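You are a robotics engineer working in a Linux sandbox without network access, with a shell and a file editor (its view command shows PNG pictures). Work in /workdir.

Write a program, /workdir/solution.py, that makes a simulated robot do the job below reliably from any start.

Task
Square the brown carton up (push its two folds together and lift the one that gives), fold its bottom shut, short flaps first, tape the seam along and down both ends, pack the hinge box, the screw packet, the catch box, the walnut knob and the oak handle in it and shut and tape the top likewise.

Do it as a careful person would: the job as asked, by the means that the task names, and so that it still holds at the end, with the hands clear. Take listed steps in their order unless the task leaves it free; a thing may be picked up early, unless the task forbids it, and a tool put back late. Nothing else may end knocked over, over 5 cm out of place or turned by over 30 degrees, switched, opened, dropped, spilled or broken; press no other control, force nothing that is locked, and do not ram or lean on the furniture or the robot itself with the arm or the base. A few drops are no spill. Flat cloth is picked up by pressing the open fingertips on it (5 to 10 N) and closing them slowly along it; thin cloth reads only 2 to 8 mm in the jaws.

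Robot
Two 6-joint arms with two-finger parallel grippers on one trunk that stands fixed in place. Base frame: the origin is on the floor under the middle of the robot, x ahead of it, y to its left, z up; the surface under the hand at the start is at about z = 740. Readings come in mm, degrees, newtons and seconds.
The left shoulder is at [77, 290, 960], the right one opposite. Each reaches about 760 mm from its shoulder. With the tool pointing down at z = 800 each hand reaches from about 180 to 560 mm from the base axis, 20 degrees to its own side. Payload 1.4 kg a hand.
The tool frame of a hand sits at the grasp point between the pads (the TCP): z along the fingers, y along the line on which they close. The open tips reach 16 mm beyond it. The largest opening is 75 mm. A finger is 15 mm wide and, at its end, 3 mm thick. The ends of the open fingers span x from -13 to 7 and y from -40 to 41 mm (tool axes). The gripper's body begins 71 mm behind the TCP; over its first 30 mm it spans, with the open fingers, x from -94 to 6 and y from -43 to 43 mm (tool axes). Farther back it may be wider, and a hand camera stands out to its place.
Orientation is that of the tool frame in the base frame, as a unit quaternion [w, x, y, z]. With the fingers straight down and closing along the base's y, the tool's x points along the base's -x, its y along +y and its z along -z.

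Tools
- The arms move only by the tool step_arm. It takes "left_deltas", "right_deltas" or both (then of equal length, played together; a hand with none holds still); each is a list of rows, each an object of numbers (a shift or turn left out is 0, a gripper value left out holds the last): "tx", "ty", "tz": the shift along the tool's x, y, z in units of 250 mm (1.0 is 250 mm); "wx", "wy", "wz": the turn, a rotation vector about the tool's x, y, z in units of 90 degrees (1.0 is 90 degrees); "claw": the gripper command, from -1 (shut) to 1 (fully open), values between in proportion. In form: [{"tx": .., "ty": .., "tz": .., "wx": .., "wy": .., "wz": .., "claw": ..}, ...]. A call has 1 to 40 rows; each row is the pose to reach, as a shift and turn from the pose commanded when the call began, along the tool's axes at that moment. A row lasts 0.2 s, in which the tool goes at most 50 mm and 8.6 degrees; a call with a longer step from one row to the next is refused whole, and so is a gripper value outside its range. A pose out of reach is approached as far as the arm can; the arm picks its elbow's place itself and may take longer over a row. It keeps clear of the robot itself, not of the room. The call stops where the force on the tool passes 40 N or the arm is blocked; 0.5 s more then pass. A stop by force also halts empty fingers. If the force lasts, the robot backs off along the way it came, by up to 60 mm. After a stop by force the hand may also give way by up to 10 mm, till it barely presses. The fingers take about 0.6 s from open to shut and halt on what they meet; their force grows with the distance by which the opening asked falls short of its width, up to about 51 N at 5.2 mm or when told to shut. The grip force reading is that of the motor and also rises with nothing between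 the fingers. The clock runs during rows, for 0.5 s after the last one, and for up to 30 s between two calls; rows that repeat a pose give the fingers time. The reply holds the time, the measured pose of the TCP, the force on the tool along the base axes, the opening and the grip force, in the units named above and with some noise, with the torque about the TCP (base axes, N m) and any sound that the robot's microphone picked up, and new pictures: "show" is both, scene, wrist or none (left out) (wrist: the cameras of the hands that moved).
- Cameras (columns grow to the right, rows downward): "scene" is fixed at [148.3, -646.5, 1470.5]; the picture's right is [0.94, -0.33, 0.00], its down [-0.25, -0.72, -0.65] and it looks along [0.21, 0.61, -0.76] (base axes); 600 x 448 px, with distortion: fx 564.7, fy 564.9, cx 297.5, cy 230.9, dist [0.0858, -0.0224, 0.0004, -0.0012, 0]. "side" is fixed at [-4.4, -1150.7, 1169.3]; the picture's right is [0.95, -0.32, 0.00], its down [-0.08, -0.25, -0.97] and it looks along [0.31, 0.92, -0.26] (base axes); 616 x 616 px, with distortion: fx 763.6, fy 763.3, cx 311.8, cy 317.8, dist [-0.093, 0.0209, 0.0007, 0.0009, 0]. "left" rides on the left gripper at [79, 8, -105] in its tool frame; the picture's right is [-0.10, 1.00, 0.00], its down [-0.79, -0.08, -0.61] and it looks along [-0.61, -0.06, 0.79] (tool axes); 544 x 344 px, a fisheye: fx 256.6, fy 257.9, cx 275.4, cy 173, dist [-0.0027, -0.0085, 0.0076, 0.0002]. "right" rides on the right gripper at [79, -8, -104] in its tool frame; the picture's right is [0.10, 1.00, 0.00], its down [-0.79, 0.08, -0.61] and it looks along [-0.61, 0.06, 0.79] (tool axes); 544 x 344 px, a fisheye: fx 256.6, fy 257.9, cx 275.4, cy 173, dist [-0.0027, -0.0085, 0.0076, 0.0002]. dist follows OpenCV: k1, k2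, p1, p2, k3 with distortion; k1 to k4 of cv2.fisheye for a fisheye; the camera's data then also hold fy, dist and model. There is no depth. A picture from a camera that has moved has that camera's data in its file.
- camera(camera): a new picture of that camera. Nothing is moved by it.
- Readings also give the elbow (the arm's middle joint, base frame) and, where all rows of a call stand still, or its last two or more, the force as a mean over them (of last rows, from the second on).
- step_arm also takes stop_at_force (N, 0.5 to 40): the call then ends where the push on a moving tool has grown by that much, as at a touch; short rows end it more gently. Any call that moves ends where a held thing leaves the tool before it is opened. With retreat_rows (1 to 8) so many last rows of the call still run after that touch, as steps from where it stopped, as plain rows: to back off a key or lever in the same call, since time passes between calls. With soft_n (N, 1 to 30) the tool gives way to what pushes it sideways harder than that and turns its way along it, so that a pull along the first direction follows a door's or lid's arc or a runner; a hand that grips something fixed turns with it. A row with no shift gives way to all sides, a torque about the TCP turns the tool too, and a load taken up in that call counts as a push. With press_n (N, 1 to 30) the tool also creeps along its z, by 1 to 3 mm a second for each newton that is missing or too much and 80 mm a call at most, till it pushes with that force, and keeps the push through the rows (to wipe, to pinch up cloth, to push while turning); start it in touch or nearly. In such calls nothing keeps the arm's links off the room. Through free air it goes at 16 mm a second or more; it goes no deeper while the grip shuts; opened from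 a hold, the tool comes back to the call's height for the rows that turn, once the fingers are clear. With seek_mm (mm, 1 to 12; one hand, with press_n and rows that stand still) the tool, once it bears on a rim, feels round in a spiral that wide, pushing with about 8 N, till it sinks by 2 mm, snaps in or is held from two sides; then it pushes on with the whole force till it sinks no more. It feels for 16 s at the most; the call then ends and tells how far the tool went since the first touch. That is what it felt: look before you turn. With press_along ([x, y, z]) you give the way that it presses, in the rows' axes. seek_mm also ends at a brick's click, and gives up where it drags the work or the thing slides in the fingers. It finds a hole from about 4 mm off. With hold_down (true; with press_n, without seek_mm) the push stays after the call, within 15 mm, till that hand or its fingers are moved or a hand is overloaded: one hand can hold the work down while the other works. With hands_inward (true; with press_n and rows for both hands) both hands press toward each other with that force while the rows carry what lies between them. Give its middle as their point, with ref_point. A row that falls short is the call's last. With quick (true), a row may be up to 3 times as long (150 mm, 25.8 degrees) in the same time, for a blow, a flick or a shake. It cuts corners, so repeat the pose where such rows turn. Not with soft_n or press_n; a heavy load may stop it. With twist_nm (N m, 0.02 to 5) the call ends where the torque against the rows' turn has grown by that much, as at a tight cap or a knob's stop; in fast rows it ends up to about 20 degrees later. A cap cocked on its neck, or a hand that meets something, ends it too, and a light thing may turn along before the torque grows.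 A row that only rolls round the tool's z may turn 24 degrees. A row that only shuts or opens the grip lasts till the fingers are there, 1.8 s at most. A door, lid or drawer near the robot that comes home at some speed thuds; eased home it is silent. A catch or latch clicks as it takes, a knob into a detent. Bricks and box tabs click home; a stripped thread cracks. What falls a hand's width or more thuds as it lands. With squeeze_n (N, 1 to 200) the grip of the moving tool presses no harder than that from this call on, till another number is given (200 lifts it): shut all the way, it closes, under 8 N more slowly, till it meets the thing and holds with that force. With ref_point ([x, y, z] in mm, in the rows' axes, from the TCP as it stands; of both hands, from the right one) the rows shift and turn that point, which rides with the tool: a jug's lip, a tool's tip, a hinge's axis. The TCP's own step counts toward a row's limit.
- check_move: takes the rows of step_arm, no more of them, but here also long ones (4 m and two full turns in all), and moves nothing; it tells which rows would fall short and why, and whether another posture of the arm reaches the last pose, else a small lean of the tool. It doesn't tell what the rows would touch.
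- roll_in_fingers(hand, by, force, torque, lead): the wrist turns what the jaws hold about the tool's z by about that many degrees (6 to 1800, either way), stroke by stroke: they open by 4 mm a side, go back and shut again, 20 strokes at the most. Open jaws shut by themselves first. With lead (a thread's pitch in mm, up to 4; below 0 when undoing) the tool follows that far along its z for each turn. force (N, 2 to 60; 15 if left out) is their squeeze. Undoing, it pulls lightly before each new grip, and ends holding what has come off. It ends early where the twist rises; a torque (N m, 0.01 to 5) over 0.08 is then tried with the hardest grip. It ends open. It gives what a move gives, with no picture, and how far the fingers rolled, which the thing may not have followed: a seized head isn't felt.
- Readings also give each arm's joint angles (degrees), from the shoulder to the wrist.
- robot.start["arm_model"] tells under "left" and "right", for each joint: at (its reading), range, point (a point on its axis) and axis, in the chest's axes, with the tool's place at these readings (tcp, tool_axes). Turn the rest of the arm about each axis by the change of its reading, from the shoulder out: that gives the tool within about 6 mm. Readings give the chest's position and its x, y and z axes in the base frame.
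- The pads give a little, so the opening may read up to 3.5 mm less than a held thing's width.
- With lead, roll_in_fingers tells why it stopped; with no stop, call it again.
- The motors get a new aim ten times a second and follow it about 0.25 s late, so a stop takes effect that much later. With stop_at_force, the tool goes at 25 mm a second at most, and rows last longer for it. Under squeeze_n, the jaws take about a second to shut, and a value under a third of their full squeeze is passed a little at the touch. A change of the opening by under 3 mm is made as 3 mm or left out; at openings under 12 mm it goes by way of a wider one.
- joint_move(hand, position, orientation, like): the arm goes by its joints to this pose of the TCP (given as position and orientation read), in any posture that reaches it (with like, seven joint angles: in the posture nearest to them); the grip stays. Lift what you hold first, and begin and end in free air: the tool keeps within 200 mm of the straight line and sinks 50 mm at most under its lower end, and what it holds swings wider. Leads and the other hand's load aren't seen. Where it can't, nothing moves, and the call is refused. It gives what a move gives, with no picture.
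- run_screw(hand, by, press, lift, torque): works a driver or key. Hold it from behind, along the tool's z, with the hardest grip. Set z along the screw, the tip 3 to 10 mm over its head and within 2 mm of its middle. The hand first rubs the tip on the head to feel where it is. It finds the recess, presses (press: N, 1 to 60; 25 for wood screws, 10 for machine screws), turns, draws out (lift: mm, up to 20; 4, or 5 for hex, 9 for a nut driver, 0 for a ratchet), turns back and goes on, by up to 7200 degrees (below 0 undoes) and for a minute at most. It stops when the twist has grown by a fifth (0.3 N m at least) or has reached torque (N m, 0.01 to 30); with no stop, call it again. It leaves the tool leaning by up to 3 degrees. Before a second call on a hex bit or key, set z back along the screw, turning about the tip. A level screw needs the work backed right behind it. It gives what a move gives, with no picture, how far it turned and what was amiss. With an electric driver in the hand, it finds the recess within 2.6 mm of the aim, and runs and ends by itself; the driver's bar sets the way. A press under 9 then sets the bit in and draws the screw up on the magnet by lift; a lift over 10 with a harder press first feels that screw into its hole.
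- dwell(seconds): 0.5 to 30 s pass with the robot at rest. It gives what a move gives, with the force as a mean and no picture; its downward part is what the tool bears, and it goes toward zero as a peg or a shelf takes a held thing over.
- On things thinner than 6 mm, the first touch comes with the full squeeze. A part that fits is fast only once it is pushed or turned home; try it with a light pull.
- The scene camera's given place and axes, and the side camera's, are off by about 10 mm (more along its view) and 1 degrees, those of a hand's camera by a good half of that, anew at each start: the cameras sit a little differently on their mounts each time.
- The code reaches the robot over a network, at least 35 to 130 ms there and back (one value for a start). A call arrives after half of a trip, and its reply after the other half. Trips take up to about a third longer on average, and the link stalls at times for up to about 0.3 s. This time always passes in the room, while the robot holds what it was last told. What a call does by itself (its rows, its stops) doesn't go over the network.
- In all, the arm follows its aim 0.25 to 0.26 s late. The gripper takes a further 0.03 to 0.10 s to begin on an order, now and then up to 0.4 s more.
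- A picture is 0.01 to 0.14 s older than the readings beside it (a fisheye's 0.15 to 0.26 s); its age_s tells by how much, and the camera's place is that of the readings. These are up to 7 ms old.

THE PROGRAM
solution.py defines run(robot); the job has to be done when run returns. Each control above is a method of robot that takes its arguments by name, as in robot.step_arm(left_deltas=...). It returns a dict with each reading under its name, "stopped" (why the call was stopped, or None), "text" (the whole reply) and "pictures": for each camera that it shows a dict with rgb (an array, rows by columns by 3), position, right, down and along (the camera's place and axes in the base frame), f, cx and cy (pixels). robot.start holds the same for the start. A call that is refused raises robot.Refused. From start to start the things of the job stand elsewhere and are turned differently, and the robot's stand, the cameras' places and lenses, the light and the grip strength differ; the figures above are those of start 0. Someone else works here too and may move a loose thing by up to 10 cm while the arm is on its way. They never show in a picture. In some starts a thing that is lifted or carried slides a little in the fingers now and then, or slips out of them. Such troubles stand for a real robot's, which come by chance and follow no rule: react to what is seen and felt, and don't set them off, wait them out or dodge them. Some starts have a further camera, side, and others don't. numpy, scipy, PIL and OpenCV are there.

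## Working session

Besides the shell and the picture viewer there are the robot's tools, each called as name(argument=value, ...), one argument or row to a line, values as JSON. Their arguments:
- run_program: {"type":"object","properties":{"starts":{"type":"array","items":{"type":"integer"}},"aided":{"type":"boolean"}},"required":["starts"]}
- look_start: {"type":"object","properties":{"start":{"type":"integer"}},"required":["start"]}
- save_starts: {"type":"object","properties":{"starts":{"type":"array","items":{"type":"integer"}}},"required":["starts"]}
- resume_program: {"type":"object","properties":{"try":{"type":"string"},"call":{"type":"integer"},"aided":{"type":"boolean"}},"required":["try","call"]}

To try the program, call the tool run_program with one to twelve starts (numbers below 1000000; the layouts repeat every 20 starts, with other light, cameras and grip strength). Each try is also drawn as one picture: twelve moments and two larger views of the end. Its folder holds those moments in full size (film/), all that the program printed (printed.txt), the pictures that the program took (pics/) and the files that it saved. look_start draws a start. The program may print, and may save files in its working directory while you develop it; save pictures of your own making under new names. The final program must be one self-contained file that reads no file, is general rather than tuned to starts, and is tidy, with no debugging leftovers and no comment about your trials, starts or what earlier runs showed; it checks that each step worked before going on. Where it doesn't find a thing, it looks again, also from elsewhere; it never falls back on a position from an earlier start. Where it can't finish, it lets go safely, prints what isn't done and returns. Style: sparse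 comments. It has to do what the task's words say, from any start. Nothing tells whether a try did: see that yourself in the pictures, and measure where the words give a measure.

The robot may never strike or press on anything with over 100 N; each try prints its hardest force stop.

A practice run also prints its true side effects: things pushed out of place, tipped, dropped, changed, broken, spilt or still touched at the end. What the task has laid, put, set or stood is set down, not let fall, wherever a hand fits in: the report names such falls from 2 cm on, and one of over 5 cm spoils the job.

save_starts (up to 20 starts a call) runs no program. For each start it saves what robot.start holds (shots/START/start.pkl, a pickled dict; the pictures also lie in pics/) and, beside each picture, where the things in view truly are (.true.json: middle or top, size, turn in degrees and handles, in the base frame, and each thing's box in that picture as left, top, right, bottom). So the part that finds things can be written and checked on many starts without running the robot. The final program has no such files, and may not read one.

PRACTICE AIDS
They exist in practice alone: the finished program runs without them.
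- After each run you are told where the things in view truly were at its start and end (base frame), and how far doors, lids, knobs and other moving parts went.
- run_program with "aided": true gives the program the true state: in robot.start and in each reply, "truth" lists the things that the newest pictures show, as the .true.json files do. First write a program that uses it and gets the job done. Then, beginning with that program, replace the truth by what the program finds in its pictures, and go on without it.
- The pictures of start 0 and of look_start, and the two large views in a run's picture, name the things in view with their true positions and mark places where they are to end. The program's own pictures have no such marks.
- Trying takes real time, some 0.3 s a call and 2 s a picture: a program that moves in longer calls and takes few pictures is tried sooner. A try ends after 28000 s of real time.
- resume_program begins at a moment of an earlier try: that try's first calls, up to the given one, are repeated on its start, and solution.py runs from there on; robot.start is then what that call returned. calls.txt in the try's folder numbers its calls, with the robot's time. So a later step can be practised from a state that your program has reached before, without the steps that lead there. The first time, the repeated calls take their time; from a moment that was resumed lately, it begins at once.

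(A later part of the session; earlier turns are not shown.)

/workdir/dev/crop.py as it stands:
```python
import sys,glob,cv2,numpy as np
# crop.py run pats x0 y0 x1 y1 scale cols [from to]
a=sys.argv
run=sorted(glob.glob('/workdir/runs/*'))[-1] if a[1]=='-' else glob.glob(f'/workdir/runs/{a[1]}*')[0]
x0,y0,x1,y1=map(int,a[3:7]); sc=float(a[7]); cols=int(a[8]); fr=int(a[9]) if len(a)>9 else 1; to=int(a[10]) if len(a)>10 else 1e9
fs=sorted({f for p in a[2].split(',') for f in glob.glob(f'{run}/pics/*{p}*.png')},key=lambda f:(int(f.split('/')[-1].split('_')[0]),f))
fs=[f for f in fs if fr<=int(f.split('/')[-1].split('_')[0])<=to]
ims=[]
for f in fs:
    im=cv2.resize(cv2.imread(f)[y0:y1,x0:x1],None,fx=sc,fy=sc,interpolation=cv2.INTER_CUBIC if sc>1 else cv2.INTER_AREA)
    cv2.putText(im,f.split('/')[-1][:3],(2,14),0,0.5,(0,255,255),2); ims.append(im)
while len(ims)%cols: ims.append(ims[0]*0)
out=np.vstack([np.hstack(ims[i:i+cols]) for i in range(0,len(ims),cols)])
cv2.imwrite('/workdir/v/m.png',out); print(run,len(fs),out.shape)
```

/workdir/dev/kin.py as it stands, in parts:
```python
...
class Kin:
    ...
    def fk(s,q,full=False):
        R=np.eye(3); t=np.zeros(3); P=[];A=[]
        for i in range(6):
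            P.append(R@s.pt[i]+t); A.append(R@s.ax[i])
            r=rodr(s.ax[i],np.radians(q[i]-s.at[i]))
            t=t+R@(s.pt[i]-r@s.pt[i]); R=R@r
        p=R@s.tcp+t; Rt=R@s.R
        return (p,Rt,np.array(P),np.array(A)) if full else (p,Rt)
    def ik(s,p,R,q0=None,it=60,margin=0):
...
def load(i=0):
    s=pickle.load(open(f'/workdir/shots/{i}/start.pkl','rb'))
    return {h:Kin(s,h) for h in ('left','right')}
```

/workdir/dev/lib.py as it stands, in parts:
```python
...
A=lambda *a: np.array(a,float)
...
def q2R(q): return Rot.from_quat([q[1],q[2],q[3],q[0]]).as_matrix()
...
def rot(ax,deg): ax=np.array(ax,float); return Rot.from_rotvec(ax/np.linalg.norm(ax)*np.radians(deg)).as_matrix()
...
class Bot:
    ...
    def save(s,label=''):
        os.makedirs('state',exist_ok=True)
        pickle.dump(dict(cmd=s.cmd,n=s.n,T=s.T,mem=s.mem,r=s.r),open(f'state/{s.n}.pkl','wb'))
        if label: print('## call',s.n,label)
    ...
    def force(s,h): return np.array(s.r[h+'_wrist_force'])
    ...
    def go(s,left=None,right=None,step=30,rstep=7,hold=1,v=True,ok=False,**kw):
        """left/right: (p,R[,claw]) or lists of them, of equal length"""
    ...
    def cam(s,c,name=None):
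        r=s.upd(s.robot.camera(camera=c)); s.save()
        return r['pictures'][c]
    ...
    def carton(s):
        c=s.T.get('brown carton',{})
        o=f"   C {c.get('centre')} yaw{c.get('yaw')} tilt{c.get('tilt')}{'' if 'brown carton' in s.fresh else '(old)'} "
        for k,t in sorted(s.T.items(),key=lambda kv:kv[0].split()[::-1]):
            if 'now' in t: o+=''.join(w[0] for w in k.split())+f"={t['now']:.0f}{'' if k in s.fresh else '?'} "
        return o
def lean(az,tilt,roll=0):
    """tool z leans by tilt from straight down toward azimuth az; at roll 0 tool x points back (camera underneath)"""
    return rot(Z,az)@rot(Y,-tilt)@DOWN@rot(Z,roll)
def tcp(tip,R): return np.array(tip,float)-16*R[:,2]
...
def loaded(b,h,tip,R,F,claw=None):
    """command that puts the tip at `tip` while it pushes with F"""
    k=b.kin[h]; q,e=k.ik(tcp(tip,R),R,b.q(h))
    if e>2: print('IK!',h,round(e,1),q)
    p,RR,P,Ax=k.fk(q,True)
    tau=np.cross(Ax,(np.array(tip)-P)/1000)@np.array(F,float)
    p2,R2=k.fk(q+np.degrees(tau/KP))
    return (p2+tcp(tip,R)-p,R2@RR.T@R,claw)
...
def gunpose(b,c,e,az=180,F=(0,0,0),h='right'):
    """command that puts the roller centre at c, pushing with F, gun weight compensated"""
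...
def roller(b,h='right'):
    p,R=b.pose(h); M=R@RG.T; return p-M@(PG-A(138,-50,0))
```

resume_program(
  try="029_start0",
  call=28,
  aided=true,
)

```text
start 0: the program ran to its end; ended at 60 s after 18 calls; force stops 0; side effects: fit carton left is still touched; fit gun is still touched; picture: runs/031_start0/film.png
truly, at the start (base frame, mm): brown carton middle [326.0, -127.0, 742.0], turned -79.0 degrees; hinge box middle [421.0, 144.0, 761.0], turned -81.0 degrees; brown carton inside top [284.0, -135.0, 808.0], turned -79.0 degrees; screw packet middle [331.0, 116.0, 763.0], turned -70.0 degrees; catch box middle [307.0, 216.0, 759.0], turned -77.0 degrees; walnut knob middle [395.0, 251.0, 765.0], turned -165.0 degrees; oak handle middle [327.0, 321.0, 760.0], turned -159.0 degrees; fittings board middle [354.0, 220.0, 744.0], turned -165.0 degrees; brown carton left wall middle [320.0, -97.0, 748.0], turned to 2.0 degrees (shut 90.0, open 0.0); brown carton left bottom flap middle [244.0, -112.0, 748.0], turned to 0.0 degrees (shut 90.0, open 0.0); brown carton front bottom flap middle [246.0, -142.0, 742.0], turned to 0.0 degrees (shut 90.0, open 0.0); brown carton back wall middle [349.0, -255.0, 750.0], turned to 178.0 degrees (shut 90.0, open 0.0); brown carton back bottom flap middle [269.0, -270.0, 750.0], turned to 0.0 degrees (shut 90.0, open 0.0); brown carton left top flap middle [396.0, -83.0, 748.0], turned to 0.0 degrees (shut 90.0, open 0.0); brown carton front top flap middle [406.0, -112.0, 742.0], turned to 0.0 degrees (shut 90.0, open 0.0); brown carton right wall middle [355.0, -285.0, 744.0], turned to 2.0 degrees (shut 90.0, open 0.0)
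truly, at the end (base frame, mm): brown carton middle [326.0, -128.0, 742.0], turned -80.0 degrees; brown carton inside top [284.0, -135.0, 808.0], turned -80.0 degrees; screw packet middle [331.0, 116.0, 763.0], turned -70.0 degrees; catch box middle [307.0, 216.0, 759.0], turned -77.0 degrees; walnut knob middle [395.0, 251.0, 765.0], turned -165.0 degrees; oak handle middle [327.0, 321.0, 760.0], turned -159.0 degrees; brown carton left wall middle [320.0, -98.0, 748.0], turned to 2.1 degrees (shut 90.0, open 0.0); brown carton left top flap middle [396.0, -84.0, 748.0], turned to 0.0 degrees (shut 90.0, open 0.0); blue tape gun middle [342.0, -189.0, 947.0], turned -1.0 degrees; brown carton front top flap middle [406.0, -113.0, 742.0], turned to 0.1 degrees (shut 90.0, open 0.0); brown carton left bottom flap middle [244.0, -112.0, 748.0], turned to 0.0 degrees (shut 90.0, open 0.0); brown carton front bottom flap middle [246.0, -142.0, 742.0], turned to 0.0 degrees (shut 90.0, open 0.0); brown carton back wall middle [349.0, -255.0, 750.0], turned to 178.0 degrees (shut 90.0, open 0.0); brown carton back top flap middle [429.0, -241.0, 750.0], turned to 0.5 degrees (shut 90.0, open 0.0); brown carton back bottom flap middle [270.0, -270.0, 750.0], turned to 0.0 degrees (shut 90.0, open 0.0); brown carton right wall middle [355.0, -285.0, 744.0], turned to 2.0 degrees (shut 90.0, open 0.0)
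truly, parts that move: brown carton left wall turns from 90 (shut) to 0 (open) degrees: 2 at the start, 2 to 2.1 on the way, 2.1 at the end; brown carton left bottom flap turns from 90 (shut) to 0 (open) degrees: 0 at the start, 0 to 0 on the way, 0 at the end; brown carton front bottom flap turns from 90 (shut) to 0 (open) degrees: 0 at the start, 0 to 0 on the way, 0 at the end; brown carton back wall turns from 90 (shut) to 0 (open) degrees: 178 at the start, 178 to 178 on the way, 178 at the end; brown carton back bottom flap turns from 90 (shut) to 0 (open) degrees: 0 at the start, 0 to 0 on the way, 0 at the end; brown carton left top flap turns from 90 (shut) to 0 (open) degrees: 0 at the start, 0 to 0 on the way, 0 at the end; brown carton front top flap turns from 90 (shut) to 0 (open) degrees: 0 at the start, 0 to 0.1 on the way, 0.1 at the end; brown carton right wall turns from 90 (shut) to 0 (open) degrees: 2 at the start, 2 to 2 on the way, 2 at the end
touch [ 425.5 -181.   765.9] [-0.6  0.4 -2.7] [366.0, -188.0, 905.0] [748.0, 1062.0] [326.0, -128.0, 742.0]
31 go r p[ 307.3 -174.7  926.1] e[12.4  5.2 25. ] er[  1.9 -14.    5.2] F[-0.9 -1.1 12.3] o21.9 g50.4 q[ -9  -6 156  -1  33  76] 
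press [ 417.5 -179.4  756.1] [-0.9 -1.1 12.3] [362.0, -186.0, 902.0] [746.0, 1057.0] [326.0, -128.0, 742.0]
33 go r p[ 271.9 -174.   926. ] e[13.8  3.5 25.9] er[  2.1 -15.9   5.5] F[ 1.2 -0.8 10.5] o22.1 g50.9 q[-11 -14 161   5  31  74] 
390 [ 377.2 -174.9  752.9] [ 1.2 -0.8 10.5] [327.0, -183.0, 902.0] [746.0, 1059.0] [326.0, -128.0, 742.0]
35 go r p[ 232.9 -174.9  925.5] e[13.8  2.1 24.1] er[  2.6 -15.4   5.1] F[ 1.7  1.2 10.3] o22.1 g51.0 q[-15 -25 167  17  29  67] 
350 [ 337.8 -175.5  752.1] [ 1.7  1.2 10.3] [288.0, -182.0, 902.0] [746.0, 1059.0] [326.0, -128.0, 742.0]
37 go r p[ 238.2 -176.5  976.4] e[-0.5 -2.3 -9.9] er[-2.2  3.3 -1.8] F[-1.   1.6 -3.8] o21.9 g51.2 q[-14 -35 157  35  31  68] 
up [ 343.4 -182.1  803.3] [-1.   1.6 -3.8] [290.0, -187.0, 945.0] [787.0, 1104.0] [326.0, -128.0, 742.0]
39 go r p[ 364.3 -176.3 1002.5] e[-0.5 -3.1 -9.3] er[-2.4  1.6 -0.9] F[-1.2 -0.2 -5.1] o21.9 g51.2 q[ -7   2 122  44  36  79] 
40 go r p[ 363.5 -175.8  962.4] e[-1.8 -2.5 -9.1] er[-2.4  2.  -0.9] F[-0.3 -0.5 -2.8] o21.9 g51.4 q[ -7   6 128  34  36  79] 
41 go r p[ 359.9 -176.8  954.1] e[ 6.   6.1 20.2] er[ 5.  -4.8  1.4] F[-0.8 -1.1 11.7] o21.9 g50.7 q[ -7   6 128  35  37  79] 
press [ 396.1 -182.8  754.8] [-0.8 -1.1 11.7] [399.0, -190.0, 914.0] [748.0, 1080.0] [326.0, -128.0, 742.0]
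43 go r p[ 300.8 -177.7  953.7] e[ 6.7  5.1 18. ] er[ 4.8 -5.5  1.5] F[0.8 0.9 7. ] o21.9 g50.7 q[ -9  -6 141  37  36  75] 
drag [ 340.7 -184.5  755.1] [0.8 0.9 7. ] [341.0, -188.0, 914.0] [748.0, 1080.0] [326.0, -128.0, 742.0]
45 go r p[ 303.8 -177.1  990. ] e[ -1.2  -3.8 -10.9] er[-2.7  2.2 -1.1] F[-0.3 -0.3 -5.1] o21.9 g50.0 q[ -9 -10 135  45  36  76] 
up [ 343.5 -181.8  791.3] [-0.3 -0.3 -5.1] [342.0, -189.0, 947.0] [781.0, 1112.0] [326.0, -128.0, 742.0]
```

```bash
cd /workdir; python dev/crop.py - _side 200 300 460 480 1.3 4 36
```

```text
/workdir/runs/031_start0 8 (468, 1352, 3)
```

View /workdir/v/m.png

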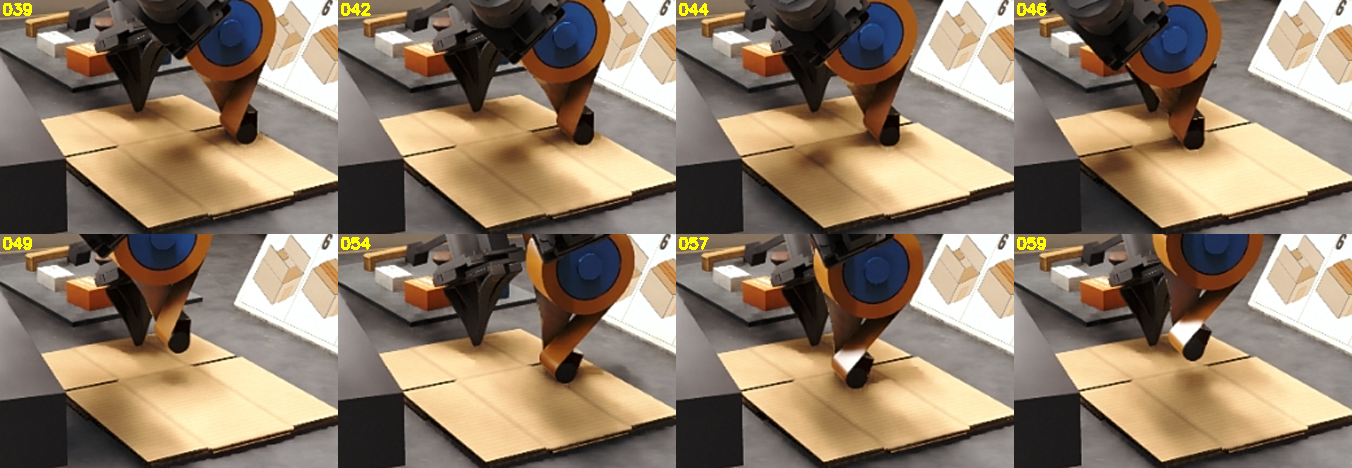

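```bash
cd /workdir; cat > solution.py <<'E'
import sys; sys.path.insert(0,'/workdir/dev')
from lib import *
@guard
def run(robot):
    b=Bot(robot,('031_start0',46))
    u=rot(Z,-80)@X; v=np.cross(Z,u); P=lambda a,c,z: A(326,-128,740)+a*u+c*v+z*Z
    def st(s):
        b.cam('side'); g=b.T.get('blue tape gun'); print(s,roller(b),b.force('right'),g['centre'],g['foot_top_z'],b.T['brown carton']['centre'])
    RL=lean(-70,40,0)
    b.go(left=[(tcp(P(-50,0,40),RL),RL,0),(tcp(P(-85,10,40),RL),RL,0),(tcp(P(-85,10,10),RL),RL,0)],v=0)
    b.go(left=loaded(b,'left',P(-85,10,10),RL,-5*Z),step=10)
    b.go(right=[gunpose(b,P(-28,10,50),65,190),gunpose(b,P(-28,10,20),65,190)],v=0,step=15); st('touch')
    b.go(right=gunpose(b,P(-28,10,20),65,190,F=-8*Z),step=8,hold=3,v=0); st('press')
    for x in (-20,-50,-80):
        b.go(right=gunpose(b,P(-28,x,20),65,190,F=-8*Z),step=8,v=0); st(x)
    b.go(right=gunpose(b,P(-28,-80,50),65,190),step=8); st('up')
E
python dev/dry.py 0 2>&1 | grep -E "INF|ABORT|IK"; echo ok
```

```text
ok
```

resume_program(
  try="031_start0",
  call=46,
  aided=true,
)

```text
start 0: the program ran to its end; ended at 75 s after 14 calls; force stops 0; side effects: fit carton left is still touched; fit gun is still touched; picture: runs/032_start0/film.png
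truly, at the start (base frame, mm): brown carton middle [326.0, -127.0, 742.0], turned -79.0 degrees; hinge box middle [421.0, 144.0, 761.0], turned -81.0 degrees; brown carton inside top [284.0, -135.0, 808.0], turned -79.0 degrees; screw packet middle [331.0, 116.0, 763.0], turned -70.0 degrees; catch box middle [307.0, 216.0, 759.0], turned -77.0 degrees; walnut knob middle [395.0, 251.0, 765.0], turned -165.0 degrees; oak handle middle [327.0, 321.0, 760.0], turned -159.0 degrees; fittings board middle [354.0, 220.0, 744.0], turned -165.0 degrees; brown carton left wall middle [320.0, -97.0, 748.0], turned to 2.0 degrees (shut 90.0, open 0.0); brown carton left bottom flap middle [244.0, -112.0, 748.0], turned to 0.0 degrees (shut 90.0, open 0.0); brown carton front bottom flap middle [246.0, -142.0, 742.0], turned to 0.0 degrees (shut 90.0, open 0.0); brown carton back wall middle [349.0, -255.0, 750.0], turned to 178.0 degrees (shut 90.0, open 0.0); brown carton back bottom flap middle [269.0, -270.0, 750.0], turned to 0.0 degrees (shut 90.0, open 0.0); brown carton left top flap middle [396.0, -83.0, 748.0], turned to 0.0 degrees (shut 90.0, open 0.0); brown carton front top flap middle [406.0, -112.0, 742.0], turned to 0.0 degrees (shut 90.0, open 0.0); brown carton right wall middle [355.0, -285.0, 744.0], turned to 2.0 degrees (shut 90.0, open 0.0)
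truly, at the end (base frame, mm): brown carton middle [326.0, -133.0, 742.0], turned -80.0 degrees; hinge box middle [421.0, 144.0, 761.0], turned -81.0 degrees; brown carton inside top [285.0, -141.0, 809.0], turned -80.0 degrees; screw packet middle [331.0, 116.0, 763.0], turned -70.0 degrees; catch box middle [307.0, 216.0, 759.0], turned -77.0 degrees; oak handle middle [327.0, 321.0, 760.0], turned -159.0 degrees; brown carton left wall middle [321.0, -104.0, 748.0], turned to 2.1 degrees (shut 90.0, open 0.0); blue tape gun middle [234.0, -127.0, 942.0], turned 8.0 degrees; brown carton left top flap middle [397.0, -90.0, 748.0], turned to 0.0 degrees (shut 90.0, open 0.0); brown carton front top flap middle [406.0, -119.0, 742.0], turned to 0.1 degrees (shut 90.0, open 0.0); brown carton left bottom flap middle [245.0, -117.0, 748.0], turned to 0.3 degrees (shut 90.0, open 0.0); brown carton front bottom flap middle [246.0, -147.0, 742.0], turned to -0.0 degrees (shut 90.0, open 0.0); brown carton back wall middle [349.0, -261.0, 750.0], turned to 178.0 degrees (shut 90.0, open 0.0); brown carton back top flap middle [429.0, -247.0, 750.0], turned to 0.5 degrees (shut 90.0, open 0.0); fittings board middle [354.0, 220.0, 744.0], turned -165.0 degrees; brown carton back bottom flap middle [268.0, -275.0, 750.0], turned to 0.0 degrees (shut 90.0, open 0.0)
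truly, parts that move: brown carton left wall turns from 90 (shut) to 0 (open) degrees: 2 at the start, 2 to 2.1 on the way, 2.1 at the end; brown carton left bottom flap turns from 90 (shut) to 0 (open) degrees: 0 at the start, 0 to 0.3 on the way, 0.3 at the end; brown carton front bottom flap turns from 90 (shut) to 0 (open) degrees: 0 at the start, 0 to 0 on the way, -0 at the end; brown carton back wall turns from 90 (shut) to 0 (open) degrees: 178 at the start, 178 to 178 on the way, 178 at the end; brown carton back bottom flap turns from 90 (shut) to 0 (open) degrees: 0 at the start, 0 to 0 on the way, 0 at the end; brown carton left top flap turns from 90 (shut) to 0 (open) degrees: 0 at the start, 0 to 0 on the way, 0 at the end; brown carton front top flap turns from 90 (shut) to 0 (open) degrees: 0 at the start, 0 to 0.1 on the way, 0.1 at the end; brown carton right wall turns from 90 (shut) to 0 (open) degrees: 2 at the start, 2 to 2 on the way, 2 at the end
48 go l p[319.9 -39.  768.2] e[ 11.9 -19.1  17.4] er[-4.8 -2.6 -0.6] F[-3.8  5.5 21.6] o0.0 g36.0 q[ 49  32 126 -18  76 -16] 
touch [335.5 -96.6 763.6] [ 0.1 -0.2 -3. ] [321.0, -111.0, 914.0] [748.0, 1080.0] [326.0, -132.0, 742.0]
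press [330.5 -98.2 759.7] [-1.1  1.   6.7] [319.0, -112.0, 912.0] [746.0, 1078.0] [326.0, -133.0, 742.0]
-20 [ 307.5 -103.7  760. ] [0.  0.5 5.7] [292.0, -117.0, 912.0] [746.0, 1077.0] [326.0, -133.0, 742.0]
-50 [ 278.8 -109.5  760.1] [ 0.7 -0.2  4.8] [263.0, -121.0, 912.0] [746.0, 1077.0] [326.0, -133.0, 742.0]
-80 [ 247.9 -113.7  760.7] [ 0.3 -0.4  5.6] [233.0, -125.0, 911.0] [746.0, 1077.0] [326.0, -133.0, 742.0]
59 go r p[ 190.5 -119.9  986.6] e[  0.9  -3.3 -10.9] er[-2.7  2.  -1.6] F[-0.1 -0.1 -5.3] o21.9 g50.7 q[  8 -40 154  41  38  88] 
up [ 248.9 -114.2  792.6] [-0.1 -0.1 -5.3] [234.0, -127.0, 942.0] [776.0, 1108.0] [326.0, -133.0, 742.0]
```

```bash
cd /workdir; python dev/crop.py - _side 160 300 420 480 1.5 3 61
```

```text
/workdir/runs/032_start0 6 (540, 1170, 3)
```

View /workdir/v/m.png

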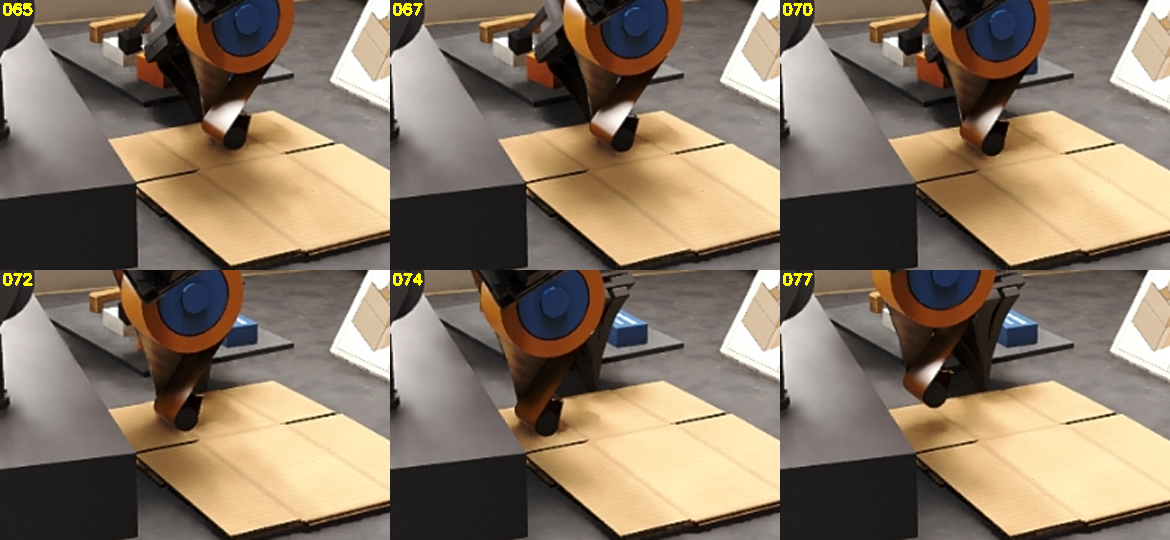

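```bash
cd /workdir; tail -30 runs/024_start1/printed.txt | cut -c1-330; cat > solution.py <<'E'
import sys; sys.path.insert(0,'/workdir/dev')
from lib import *
@guard
def run(robot):
    b=Bot(robot,('024_start1',73))
    yaw=-92; u=rot(Z,yaw)@X; v=np.cross(Z,u)
    C=A(324,-51,902); H=C+92*u-4*Z
    R=lean(yaw+90,7)
    def at(s,z,W=75,off=30):
        return (tcp(H-s*u+z*Z+off*v+u*W/2,R),R,W)
    def st(s): b.cam('side'); print(s,b.force('right'),b.r['right_opening'],b.carton())
    b.go(right=[at(-50,110),at(-35,50)],v=0); st('out'); b.cam('right')
    b.go(right=[at(0,48),at(20,42)],step=10,v=0); st(30)
    b.go(right=[at(35,30),at(42,8)],step=10,v=0); st(90); b.cam('right')
    b.go(right=[at(40,-15),at(38,-36)],step=10,v=0); st(130); b.cam('right')
    b.save('deep')
    for W in (45,32,24):
        b.go(right=at(W-6,-36,W),hold=3,v=0); st(W)
    b.cam('right')
    b.go(right=at(42,-36,75),hold=3,v=0)
    b.go(right=[at(40,20),at(20,100)],step=12,v=0); st('off'); b.cam('scene'); b.save('folded')
E
python dev/dry.py 1 2>&1 | grep -E "INF|ABORT|IK"; echo ok
```

```text
70 go l p[322.   -8.7 953.7] e[-3.6 -2.7  1.7] er[-0.1  1.   0.2] F[ 0.5 -0.4  0.2] o49.6 g0.0 q[ 43  14  97  44  64 -43] 
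71 go l p[322.8  -8.7 953.6] e[-2.8 -2.7  1.6] er[-0.3  0.6  0.4] F[-0.3  1.4 -0.3] o2.7 g30.1 q[ 43  14  98  44  64 -43] 
72 go l p[325.6  -9.3 952.4] e[ 0.  -3.3  5.4] er[-0.7  0.1  0.4] F[1.1 0.3 7.1] o2.7 g30.8 q[ 43  14  98  43  64 -43] 
   C [329.0, -51.0, 854.0] yaw-94.0 tilt90 bbf=-3 fbf=-3 lbf=0 rbf=-0 btf=0 ftf=0 ltf=1 rtf=0 bw=102 lw=78 rw=78 
## call 73 held
74 go r p[ 341.7 -190.2  954.7] e[-0.9 -1.8 -2.8] er[-0.7 -0.6  0.6] F[ 2.1 -1.3 -0.3] o0.0 g35.0 q[ -2  11 110  56  46   4] 
75 go r p[ 338.8 -152.2  953. ] e[-5.2 -4.  -4.7] er[-1.7 -0.2  0.7] F[ 1.3 -4.3  0.8] o0.0 g34.6 q[  6   9 112  50  48  14] 
(0, 20)    C [330.0, -51.0, 854.0] yaw-93.0 tilt90 bbf=-3 fbf=-3 lbf=0 rbf=11 btf=0 ftf=0 ltf=1 rtf=0 bw=91 lw=89 rw=89 
77 go r p[ 340.5 -138.5  944.2] e[-4.1 -6.  -6. ] er[-2.3 -0.9  0.5] F[-2.9 -4.9  3.3] o0.0 g35.3 q[  8   9 114  45  49  17] 
(40,)    C [330.0, -51.0, 854.0] yaw-93.0 tilt90 bbf=-3 fbf=-3 lbf=0 rbf=34 btf=0 ftf=0 ltf=1 rtf=0 bw=91 lw=89 rw=89 
79 go r p[ 341.7 -124.3  932.6] e[-3.3 -4.  -5.2] er[-1.7 -0.6  0.3] F[ 1.1 -3.6  3.6] o0.0 g35.0 q[ 10  10 115  40  49  20] 
(60,)    C [330.0, -51.0, 854.0] yaw-93.0 tilt90 bbf=-3 fbf=-3 lbf=0 rbf=60 btf=0 ftf=0 ltf=1 rtf=0 bw=91 lw=89 rw=89 
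81 go r p[ 342.8 -110.2  908.6] e[-2.5  1.2 -0.3] er[ 0.6 -0.6  0.4] F[-0.6 -0.8  3.7] o0.0 g35.2 q[ 12  13 119  31  47  23] 
(80, 95)    C [330.0, -51.0, 854.0] yaw-93.0 tilt90 bbf=-3 fbf=-3 lbf=0 rbf=94 btf=0 ftf=0 ltf=1 rtf=0 bw=91 lw=89 rw=89 
## call 82 r95
83 go r p[ 343.5 -111.1  903.1] e[-1.8  6.3  1.8] er[ 2.4 -0.7  0.3] F[-2.2  0.4  1.9] o0.0 g35.2 q[ 17  14 113  39  60  25] 
110    C [330.0, -51.0, 854.0] yaw-93.0 tilt90 bbf=-3 fbf=-3 lbf=0 rbf=102 btf=0 ftf=0 ltf=1 rtf=0 bw=91 lw=89 rw=89 
85 go r p[ 344.2 -114.9  893.6] e[-0.9  6.7  2.6] er[ 2.3 -0.9  0. ] F[-0.5  2.6  3.4] o0.0 g34.6 q[ 16  15 115  37  60  25] 
125    C [330.0, -51.0, 854.0] yaw-93.0 tilt90 bbf=-3 fbf=-3 lbf=0 rbf=114 btf=0 ftf=0 ltf=1 rtf=0 bw=93 lw=87 rw=87 
87 go r p[ 344.1 -121.3  884.9] e[-0.8  6.9  2.6] er[ 2.3 -0.8  0.1] F[0.3 2.6 2.5] o0.0 g35.3 q[ 15  15 116  36  60  23] 
140    C [330.0, -51.0, 854.0] yaw-93.0 tilt90 bbf=-3 fbf=-3 lbf=0 rbf=127 btf=0 ftf=0 ltf=1 rtf=0 bw=93 lw=87 rw=87 
90 go r p[ 339.2 -214.1  992.4] e[-2.6 -0.1 -2.5] er[-0.6 -0.7  0.2] F[-2.7  1.  -1.7] o0.0 g34.8 q[ -4   9 101  69  50   1] 
off    C [330.0, -51.0, 854.0] yaw-93.0 tilt90 bbf=-3 fbf=-3 lbf=0 rbf=66 btf=0 ftf=0 ltf=1 rtf=0 bw=93 lw=87 rw=87 
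ok
```

resume_program(
  try="024_start1",
  call=73,
  aided=true,
)

```text
start 1: the program ran to its end; ended at 120 s after 22 calls; force stops 0; side effects: fit carton front bottom is still touched; picture: runs/033_start1/film.png
truly, at the start (base frame, mm): brown carton middle [423.0, -116.0, 742.0], turned -93.0 degrees; hinge box middle [612.0, 183.0, 761.0], turned -51.0 degrees; brown carton inside top [381.0, -114.0, 808.0], turned -93.0 degrees; screw packet middle [549.0, 113.0, 763.0], turned -40.0 degrees; catch box middle [477.0, 187.0, 759.0], turned -47.0 degrees; walnut knob middle [535.0, 262.0, 765.0], turned -135.0 degrees; oak handle middle [441.0, 288.0, 760.0], turned -129.0 degrees; brown carton front bottom flap middle [342.0, -112.0, 742.0], turned to 0.0 degrees (shut 90.0, open 0.0); brown carton left bottom flap middle [347.0, -82.0, 748.0], turned to 0.0 degrees (shut 90.0, open 0.0); brown carton back bottom flap middle [335.0, -241.0, 750.0], turned to 0.0 degrees (shut 90.0, open 0.0); brown carton left wall middle [424.0, -86.0, 748.0], turned to 2.0 degrees (shut 90.0, open 0.0); brown carton back wall middle [417.0, -245.0, 750.0], turned to 178.0 degrees (shut 90.0, open 0.0); brown carton right bottom flap middle [338.0, -272.0, 744.0], turned to -0.0 degrees (shut 90.0, open 0.0); brown carton right wall middle [415.0, -276.0, 744.0], turned to 2.0 degrees (shut 90.0, open 0.0); brown carton left top flap middle [502.0, -89.0, 748.0], turned to 0.0 degrees (shut 90.0, open 0.0); brown carton front top flap middle [504.0, -120.0, 742.0], turned to 0.0 degrees (shut 90.0, open 0.0)
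truly, at the end (base frame, mm): brown carton middle [329.0, -51.0, 854.0], turned -94.0 degrees; hinge box middle [612.0, 183.0, 761.0], turned -51.0 degrees; brown carton inside top [395.0, -55.0, 896.0], turned -94.0 degrees; screw packet middle [549.0, 113.0, 763.0], turned -40.0 degrees; walnut knob middle [535.0, 262.0, 765.0], turned -135.0 degrees; oak handle middle [441.0, 288.0, 760.0], turned -129.0 degrees; brown carton front bottom flap middle [327.0, -50.0, 935.0], turned to -2.5 degrees (shut 90.0, open 0.0); brown carton left bottom flap middle [402.0, 39.0, 932.0], turned to 0.0 degrees (shut 90.0, open 0.0); brown carton right bottom flap middle [392.0, -121.0, 900.0], turned to 86.6 degrees (shut 90.0, open 0.0); brown carton left wall middle [402.0, 39.0, 854.0], turned to 87.4 degrees (shut 90.0, open 0.0); brown carton back bottom flap middle [464.0, -65.0, 936.0], turned to -3.2 degrees (shut 90.0, open 0.0); brown carton right wall middle [389.0, -154.0, 854.0], turned to 87.4 degrees (shut 90.0, open 0.0); brown carton back wall middle [462.0, -65.0, 854.0], turned to 92.6 degrees (shut 90.0, open 0.0); brown carton front top flap middle [329.0, -51.0, 773.0], turned to 0.4 degrees (shut 90.0, open 0.0); brown carton left top flap middle [402.0, 38.0, 777.0], turned to 1.1 degrees (shut 90.0, open 0.0); brown carton back top flap middle [462.0, -65.0, 773.0], turned to 0.2 degrees (shut 90.0, open 0.0)
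truly, parts that move: brown carton front bottom flap turns from 90 (shut) to 0 (open) degrees: 0 at the start, -2.9 to 1.2 on the way, -2.5 at the end; brown carton left bottom flap turns from 90 (shut) to 0 (open) degrees: 0 at the start, 0 to 0 on the way, 0 at the end; brown carton back bottom flap turns from 90 (shut) to 0 (open) degrees: 0 at the start, -3.2 to 0 on the way, -3.2 at the end; brown carton left wall turns from 90 (shut) to 0 (open) degrees: 2 at the start, 2 to 95.3 on the way, 87.4 at the end; brown carton back wall turns from 90 (shut) to 0 (open) degrees: 178 at the start, 84.7 to 178 on the way, 92.6 at the end; brown carton right bottom flap turns from 90 (shut) to 0 (open) degrees: -0 at the start, -0 to 153.9 on the way, 86.6 at the end; brown carton right wall turns from 90 (shut) to 0 (open) degrees: 2 at the start, 2 to 95.3 on the way, 87.4 at the end; brown carton left top flap turns from 90 (shut) to 0 (open) degrees: 0 at the start, 0 to 1.1 on the way, 1.1 at the end
out [ 1.4 -0.4  1.4] 75.1    C [329.0, -51.0, 854.0] yaw-94.0 tilt90 bbf=-3 fbf=-3 lbf=0 rbf=-0 btf=0 ftf=0 ltf=1 rtf=0 bw=102 lw=78 rw=78 
30 [-0.8 -4.2  3.8] 74.5    C [329.0, -51.0, 854.0] yaw-94.0 tilt90 bbf=-3 fbf=-3 lbf=0 rbf=24 btf=0 ftf=0 ltf=1 rtf=0 bw=85 lw=95 rw=95 
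90 [ 0.6 -2.2  3.9] 74.8    C [329.0, -51.0, 854.0] yaw-94.0 tilt90 bbf=-3 fbf=-3 lbf=0 rbf=83 btf=0 ftf=0 ltf=1 rtf=0 bw=87 lw=93 rw=93 
130 [-0.4  1.2  2.8] 75.1    C [329.0, -51.0, 854.0] yaw-94.0 tilt90 bbf=-3 fbf=-3 lbf=0 rbf=128 btf=0 ftf=0 ltf=1 rtf=0 bw=87 lw=93 rw=93 
## call 84 deep
45 [2.4 1.  2.3] 45.2    C [329.0, -51.0, 854.0] yaw-94.0 tilt90 bbf=-3 fbf=-3 lbf=0 rbf=135 btf=0 ftf=0 ltf=1 rtf=0 bw=87 lw=93 rw=93 
32 [1.1 0.1 0.5] 33.3    C [329.0, -50.0, 854.0] yaw-94.0 tilt90 bbf=-3 fbf=-2 lbf=0 rbf=145 btf=0 ftf=0 ltf=1 rtf=0 bw=86 lw=94 rw=94 
24 [ 1.7 -0.5  0. ] 23.1    C [329.0, -50.0, 854.0] yaw-94.0 tilt90 bbf=-3 fbf=-2 lbf=0 rbf=154 btf=0 ftf=0 ltf=1 rtf=0 bw=85 lw=95 rw=95 
off [ 0.5  0.5 -1.2] 74.8    C [329.0, -51.0, 854.0] yaw-94.0 tilt90 bbf=-3 fbf=-2 lbf=0 rbf=87 btf=0 ftf=0 ltf=1 rtf=0 bw=93 lw=87 rw=87 
## call 95 folded
```

```bash
cd /workdir; ls runs/033*/pics | grep png | tr '\n' ' '
```

```text
094_side.png 096_side.png 097_right.png 100_side.png 102_side.png 103_right.png 105_side.png 106_right.png 109_side.png 111_side.png 113_side.png 114_right.png 118_side.png 119_scene.png 
```

```bash
cd /workdir; python dev/mont.py - 097_right,103_right,114_right,113_side,118_side,119_scene 3 0.8
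```

```text
/workdir/runs/033_start1 6 (550, 1145, 3)
```

View /workdir/v/m.png

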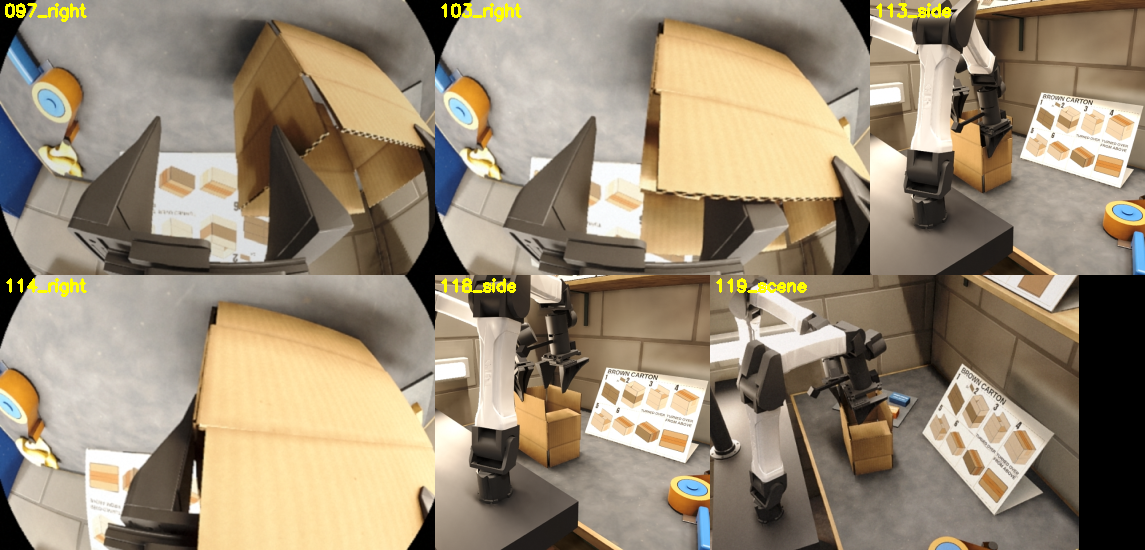

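```bash
cd /workdir; cat > /tmp/a.py <<'E'
import sys; sys.path.insert(0,'/workdir/dev')
from lib import *
np.set_printoptions(precision=2)
K=load(0)
for run,n,h in (('028_start0',9,'left'),('029_start0',15,'left'),('032_start0',48,'left'),('031_start0',31,'right'),('031_start0',41,'right'),('031_start0',45,'right'),('017_start1',14,'left'),('017_start1',14,'right'),('024_start1',72,'left')):
    st=pickle.load(open(f'runs/{run}/state/{n}.pkl','rb')); r=st['r']; k=K[h]
    q=np.array(r[h+'_joint angles'])[[0,1,3,4,5,6]]
    p,R=np.array(r[h+'_position']),q2R(r[h+'_orientation'])
    qm,_=k.ik(p,R,q); qc,e=k.ik(*st['cmd'][h],q)
    pp,RR,P,Ax=k.fk(qm,True); F=np.array(r[h+'_wrist_force']); M=np.array(r[h+'_moment'])
    tau=np.cross(Ax,(pp-P)/1000)@F+Ax@M
    print(run,n,h,'F',F,'M',M,'\n  dq',qm-qc,'tau',tau,'kp',(tau/np.radians(qm-qc)).round())
E
python /tmp/a.py
```

```text
028_start0 9 left F [-2.6  5.4 34.3] M [ 0.25  0.04 -0.02] 
  dq [ 0.06 -1.73 -0.76  1.21 -0.32  0.04] tau [ -0.47 -11.98  -5.26  -0.06  -0.11   0.04] kp [-450.  396.  395.   -3.   19.   66.]
029_start0 15 left F [-2.3  3.6 27.4] M [0.12 0.04 0.01] 
  dq [-0.02 -1.63 -1.   -3.38 -1.29  0.27] tau [ -0.11 -11.06  -5.46  -0.89  -0.3    0.07] kp [356. 388. 314.  15.  14.  15.]
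032_start0 48 left F [-3.8  5.5 21.6] M [0.03 0.06 0.01] 
  dq [-0.03 -0.97 -0.73 -3.66 -1.36  0.18] tau [-0.15 -7.43 -2.92 -1.11 -0.5   0.12] kp [255. 440. 228.  17.  21.  38.]
031_start0 31 right F [-0.9 -1.1 12.3] M [-0.39 -1.36 -0.08] 
  dq [ 0.29 -0.75 -0.39 -8.87 -5.89 -4.31] tau [-0.24 -3.89 -4.05 -2.03 -1.52 -0.86] kp [-47. 299. 600.  13.  15.  11.]
031_start0 41 right F [-0.8 -1.1 11.7] M [-0.47 -0.35 -0.01] 
  dq [-0.07 -0.62 -0.39 -2.36 -5.74 -1.01] tau [-0.24 -3.47 -2.95 -0.51 -1.35 -0.23] kp [185. 319. 432.  12.  14.  13.]
031_start0 45 right F [-0.3 -0.3 -5.1] M [0.   0.19 0.01] 
  dq [-0.2   0.14  0.4   0.72  3.14  0.63] tau [-0.03  1.21  1.5   0.28  0.85  0.05] kp [  8. 512. 216.  22.  15.   5.]
017_start1 14 left F [-1.3 27.3  8.6] M [0.2  0.11 0.02] 
  dq [-1.69 -0.11  0.25  9.01  6.94 -3.23] tau [-9.59 -1.02  2.78  2.47  1.33 -0.51] kp [326. 524. 639.  16.  11.   9.]
017_start1 14 right F [ -2.  -25.2   1.6] M [-0.36 -0.1  -0.13] 
  dq [-1.59 -0.28 -0.71 -8.27 15.57 -4.93] tau [-8.93 -2.17 -2.96 -1.5   3.2  -0.73] kp [322. 450. 239.  10.  12.   9.]
024_start1 72 left F [1.1 0.3 7.1] M [0.18 0.07 0.  ] 
  dq [ 0.17 -0.15 -0.8   0.2  -0.26  0.88] tau [-0.42 -2.56 -2.27 -0.47 -0.05 -0.  ] kp [-139. 1011.  162. -136.   12.   -0.]
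```

```bash
cd /workdir; sed -i 's/^KP=.*/KP=A(320,380,330,13.5,13.5,11)/' dev/lib.py; tail -22 runs/019_start1/printed.txt | cut -c1-260; cat > solution.py <<'E'
import sys; sys.path.insert(0,'/workdir/dev')
from lib import *
@guard
def run(robot):
    b=Bot(robot,('019_start1',65))
    def st(s): b.cam('side'); print(s,b.force('left'),b.force('right'),b.carton())
    C=A(410,-65,902); a=X; l=Y
    Hl=C+62*l
    def hold(sp,x=0,dz=0):
        S=rot(a,-sp); return (Hl+x*a+S@(51*Z)+dz*Z,S@lean(0,35))
    b.go(left=[(A(440,-50,960),lean(-70,35)),hold(0,0,6),hold(0)],step=15,rstep=5,v=0); st('radial')
    b.go(left=hold(35,0,-2),step=10,rstep=5,v=0); st('splayed'); b.cam('scene'); b.save('splayed')
    for k in ('left','right','back','front'): print(k,b.T[k+' bottom flap']['pivot'])
    def pl(H,n,s,z,off,R,W=75):
        yi=R[:,1]*np.sign(R[:,1]@n)
        return (tcp(H+s*n+z*Z+off*l-yi*W/2,R),R,W)
    H=C-92*a-4*Z; n=a
    R1=lean(90,25); R2=lean(90,12)
    b.go(right=[pl(H,n,-30,110,-30,R1),pl(H,n,-30,55,30,R1)],v=0); st('out')
    b.go(right=[pl(H,n,0,48,30,R1),pl(H,n,20,42,30,R1)],step=10,v=0); st(30)
    b.go(right=[pl(H,n,35,30,30,R1),pl(H,n,42,8,25,R1)],step=10,v=0); st(90)
    b.go(right=[pl(H,n,40,-15,10,R2),pl(H,n,38,-38,8,R2)],step=10,v=0); st(130); b.cam('right')
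    b.go(right=[pl(H,n,W-6,-38,8,R2,W) for W in (45,32,20)],hold=4,v=0); st('pinched')
    b.go(right=pl(H,n,42,-36,8,R2),hold=3,v=0)
    b.go(right=[pl(H,n,40,20,8,R2),pl(H,n,30,80,-20,R1)],step=12,v=0); st('off'); b.save('near folded')
E
python dev/dry.py 1 2>&1 | grep -E "INF|ABORT|IK"; echo ok
```

```text
56 go l p[316.1 -92.7 884.2] e[ 4.  -5.4 12.2] er[-1.9 -2.1 -0.2] F[-0.6 -0.7  2.5] o10.5 g16.4 q[ 69  24 132 -38 114 -56] 
   C [421.0, -91.0, 742.0] yaw-93.0 tilt0 bbf=-10 fbf=1 lbf=0 rbf=-0 btf=0 ftf=0 ltf=1 rtf=-0 bw=95 lw=85 rw=85 
58 go l p[352.5 -91.8 967.9] e[ 7.5 -1.8  7.9] er[-0.7 -2.4  0.5] F[ 0.2 -1.  -0.4] o3.7 g17.3 q[ 59  14 106  10  96 -47] 
   C [378.0, -83.0, 786.0] yaw-92.0 tilt26 bbf=-20 fbf=1 lbf=0 rbf=-0 btf=0 ftf=6 ltf=1 rtf=0 bw=98 lw=82 rw=82 
60 go l p[ 426.5  -78.8 1011.5] e[-3.5  1.2 -3.5] er[ 0.  -2.  -0.3] F[-2.9  2.4 -2.9] o3.1 g21.3 q[ 42  50  28  76  66 -44] left hand out of reach, approached as far as the arm can: row 9 (row 9: the arm can't take that pose from this posture; short by 5.0 mm
   C [317.0, -60.0, 877.0] yaw-92.0 tilt78 bbf=-7 fbf=1 lbf=0 rbf=-0 btf=0 ftf=1 ltf=1 rtf=0 bw=100 lw=80 rw=80 
62 go l p[446.3 -72.5 978.2] e[-0.7 -2.5  3.2] er[-0.2  0.3  0.4] F[-2.   1.1 -1.2] o3.1 g20.9 q[ 39  53  30  73  63 -45] 
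   C [329.0, -51.0, 854.0] yaw-92.0 tilt83 bbf=-5 fbf=1 lbf=0 rbf=-0 btf=0 ftf=2 ltf=1 rtf=0 bw=102 lw=78 rw=78 
64 go l p[448.4 -74.5 961.2] e[ 1.4 -4.5  8.2] er[-1.2 -0.5  0.3] F[ 2.2 -0.4  9.1] o3.1 g21.8 q[ 39  49  42  64  63 -45] 
   C [325.0, -51.0, 854.0] yaw-92.0 tilt90 bbf=3 fbf=1 lbf=0 rbf=-0 btf=0 ftf=2 ltf=1 rtf=0 bw=103 lw=77 rw=77 
66 go l p[446.6 -71.7 954.7] e[-0.4 -1.7  1.7] er[-0.3  0.2  0.4] F[-0.3  0.6  0.2] o49.6 g0.2 q[ 39  49  43  64  63 -45] 
67 go l p[ 399.8   59.  1078.8] e[-0.2 -1.  -1.2] er[0.1 0.5 0.6] F[ 2.4 -0.7  1.5] o49.6 g0.0 q[ 28  27  50  85  60 -56] 
   C [324.0, -51.0, 854.0] yaw-92.0 tilt90 bbf=-3 fbf=1 lbf=0 rbf=-0 btf=0 ftf=2 ltf=1 rtf=0 bw=103 lw=77 rw=77 
## call 69 standing
front bottom flap [324.0, -51.0, 935.0] [324.0, -51.0, 902.0]
left bottom flap [392.0, 30.0, 931.0] [392.0, 30.0, 898.0]
back bottom flap [455.0, -83.0, 935.0] [453.0, -83.0, 902.0]
right bottom flap [385.0, -164.0, 931.0] [385.0, -164.0, 898.0]
left top flap [392.0, 29.0, 777.0] [392.0, 30.0, 810.0]
front top flap [325.0, -51.0, 773.0] [324.0, -51.0, 806.0]
right top flap [385.0, -164.0, 777.0] [385.0, -164.0, 810.0]
back top flap [453.0, -83.0, 773.0] [453.0, -83.0, 806.0]
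ok
```

```bash
cd /workdir; python - <<'E'
s=open('solution.py').read()
s=s.replace("    H=C-92*a-4*Z; n=a\n","    H=A(*b.T['left bottom flap']['pivot']); n=a\n    if H[1]>0: H=C-92*a-4*Z\n    H[1]=b.T['back bottom flap']['pivot'][1]-65 if b.T['back bottom flap']['pivot'][1]>-50 else H[1]\n")
s=s.replace("    def hold(sp,x=0,","    def hold(sp,x=-10,")
open('solution.py','w').write(s)
E
python dev/dry.py 1 2>&1 | grep -E "INF|ABORT|IK"; echo ok
```

```text
ok
```

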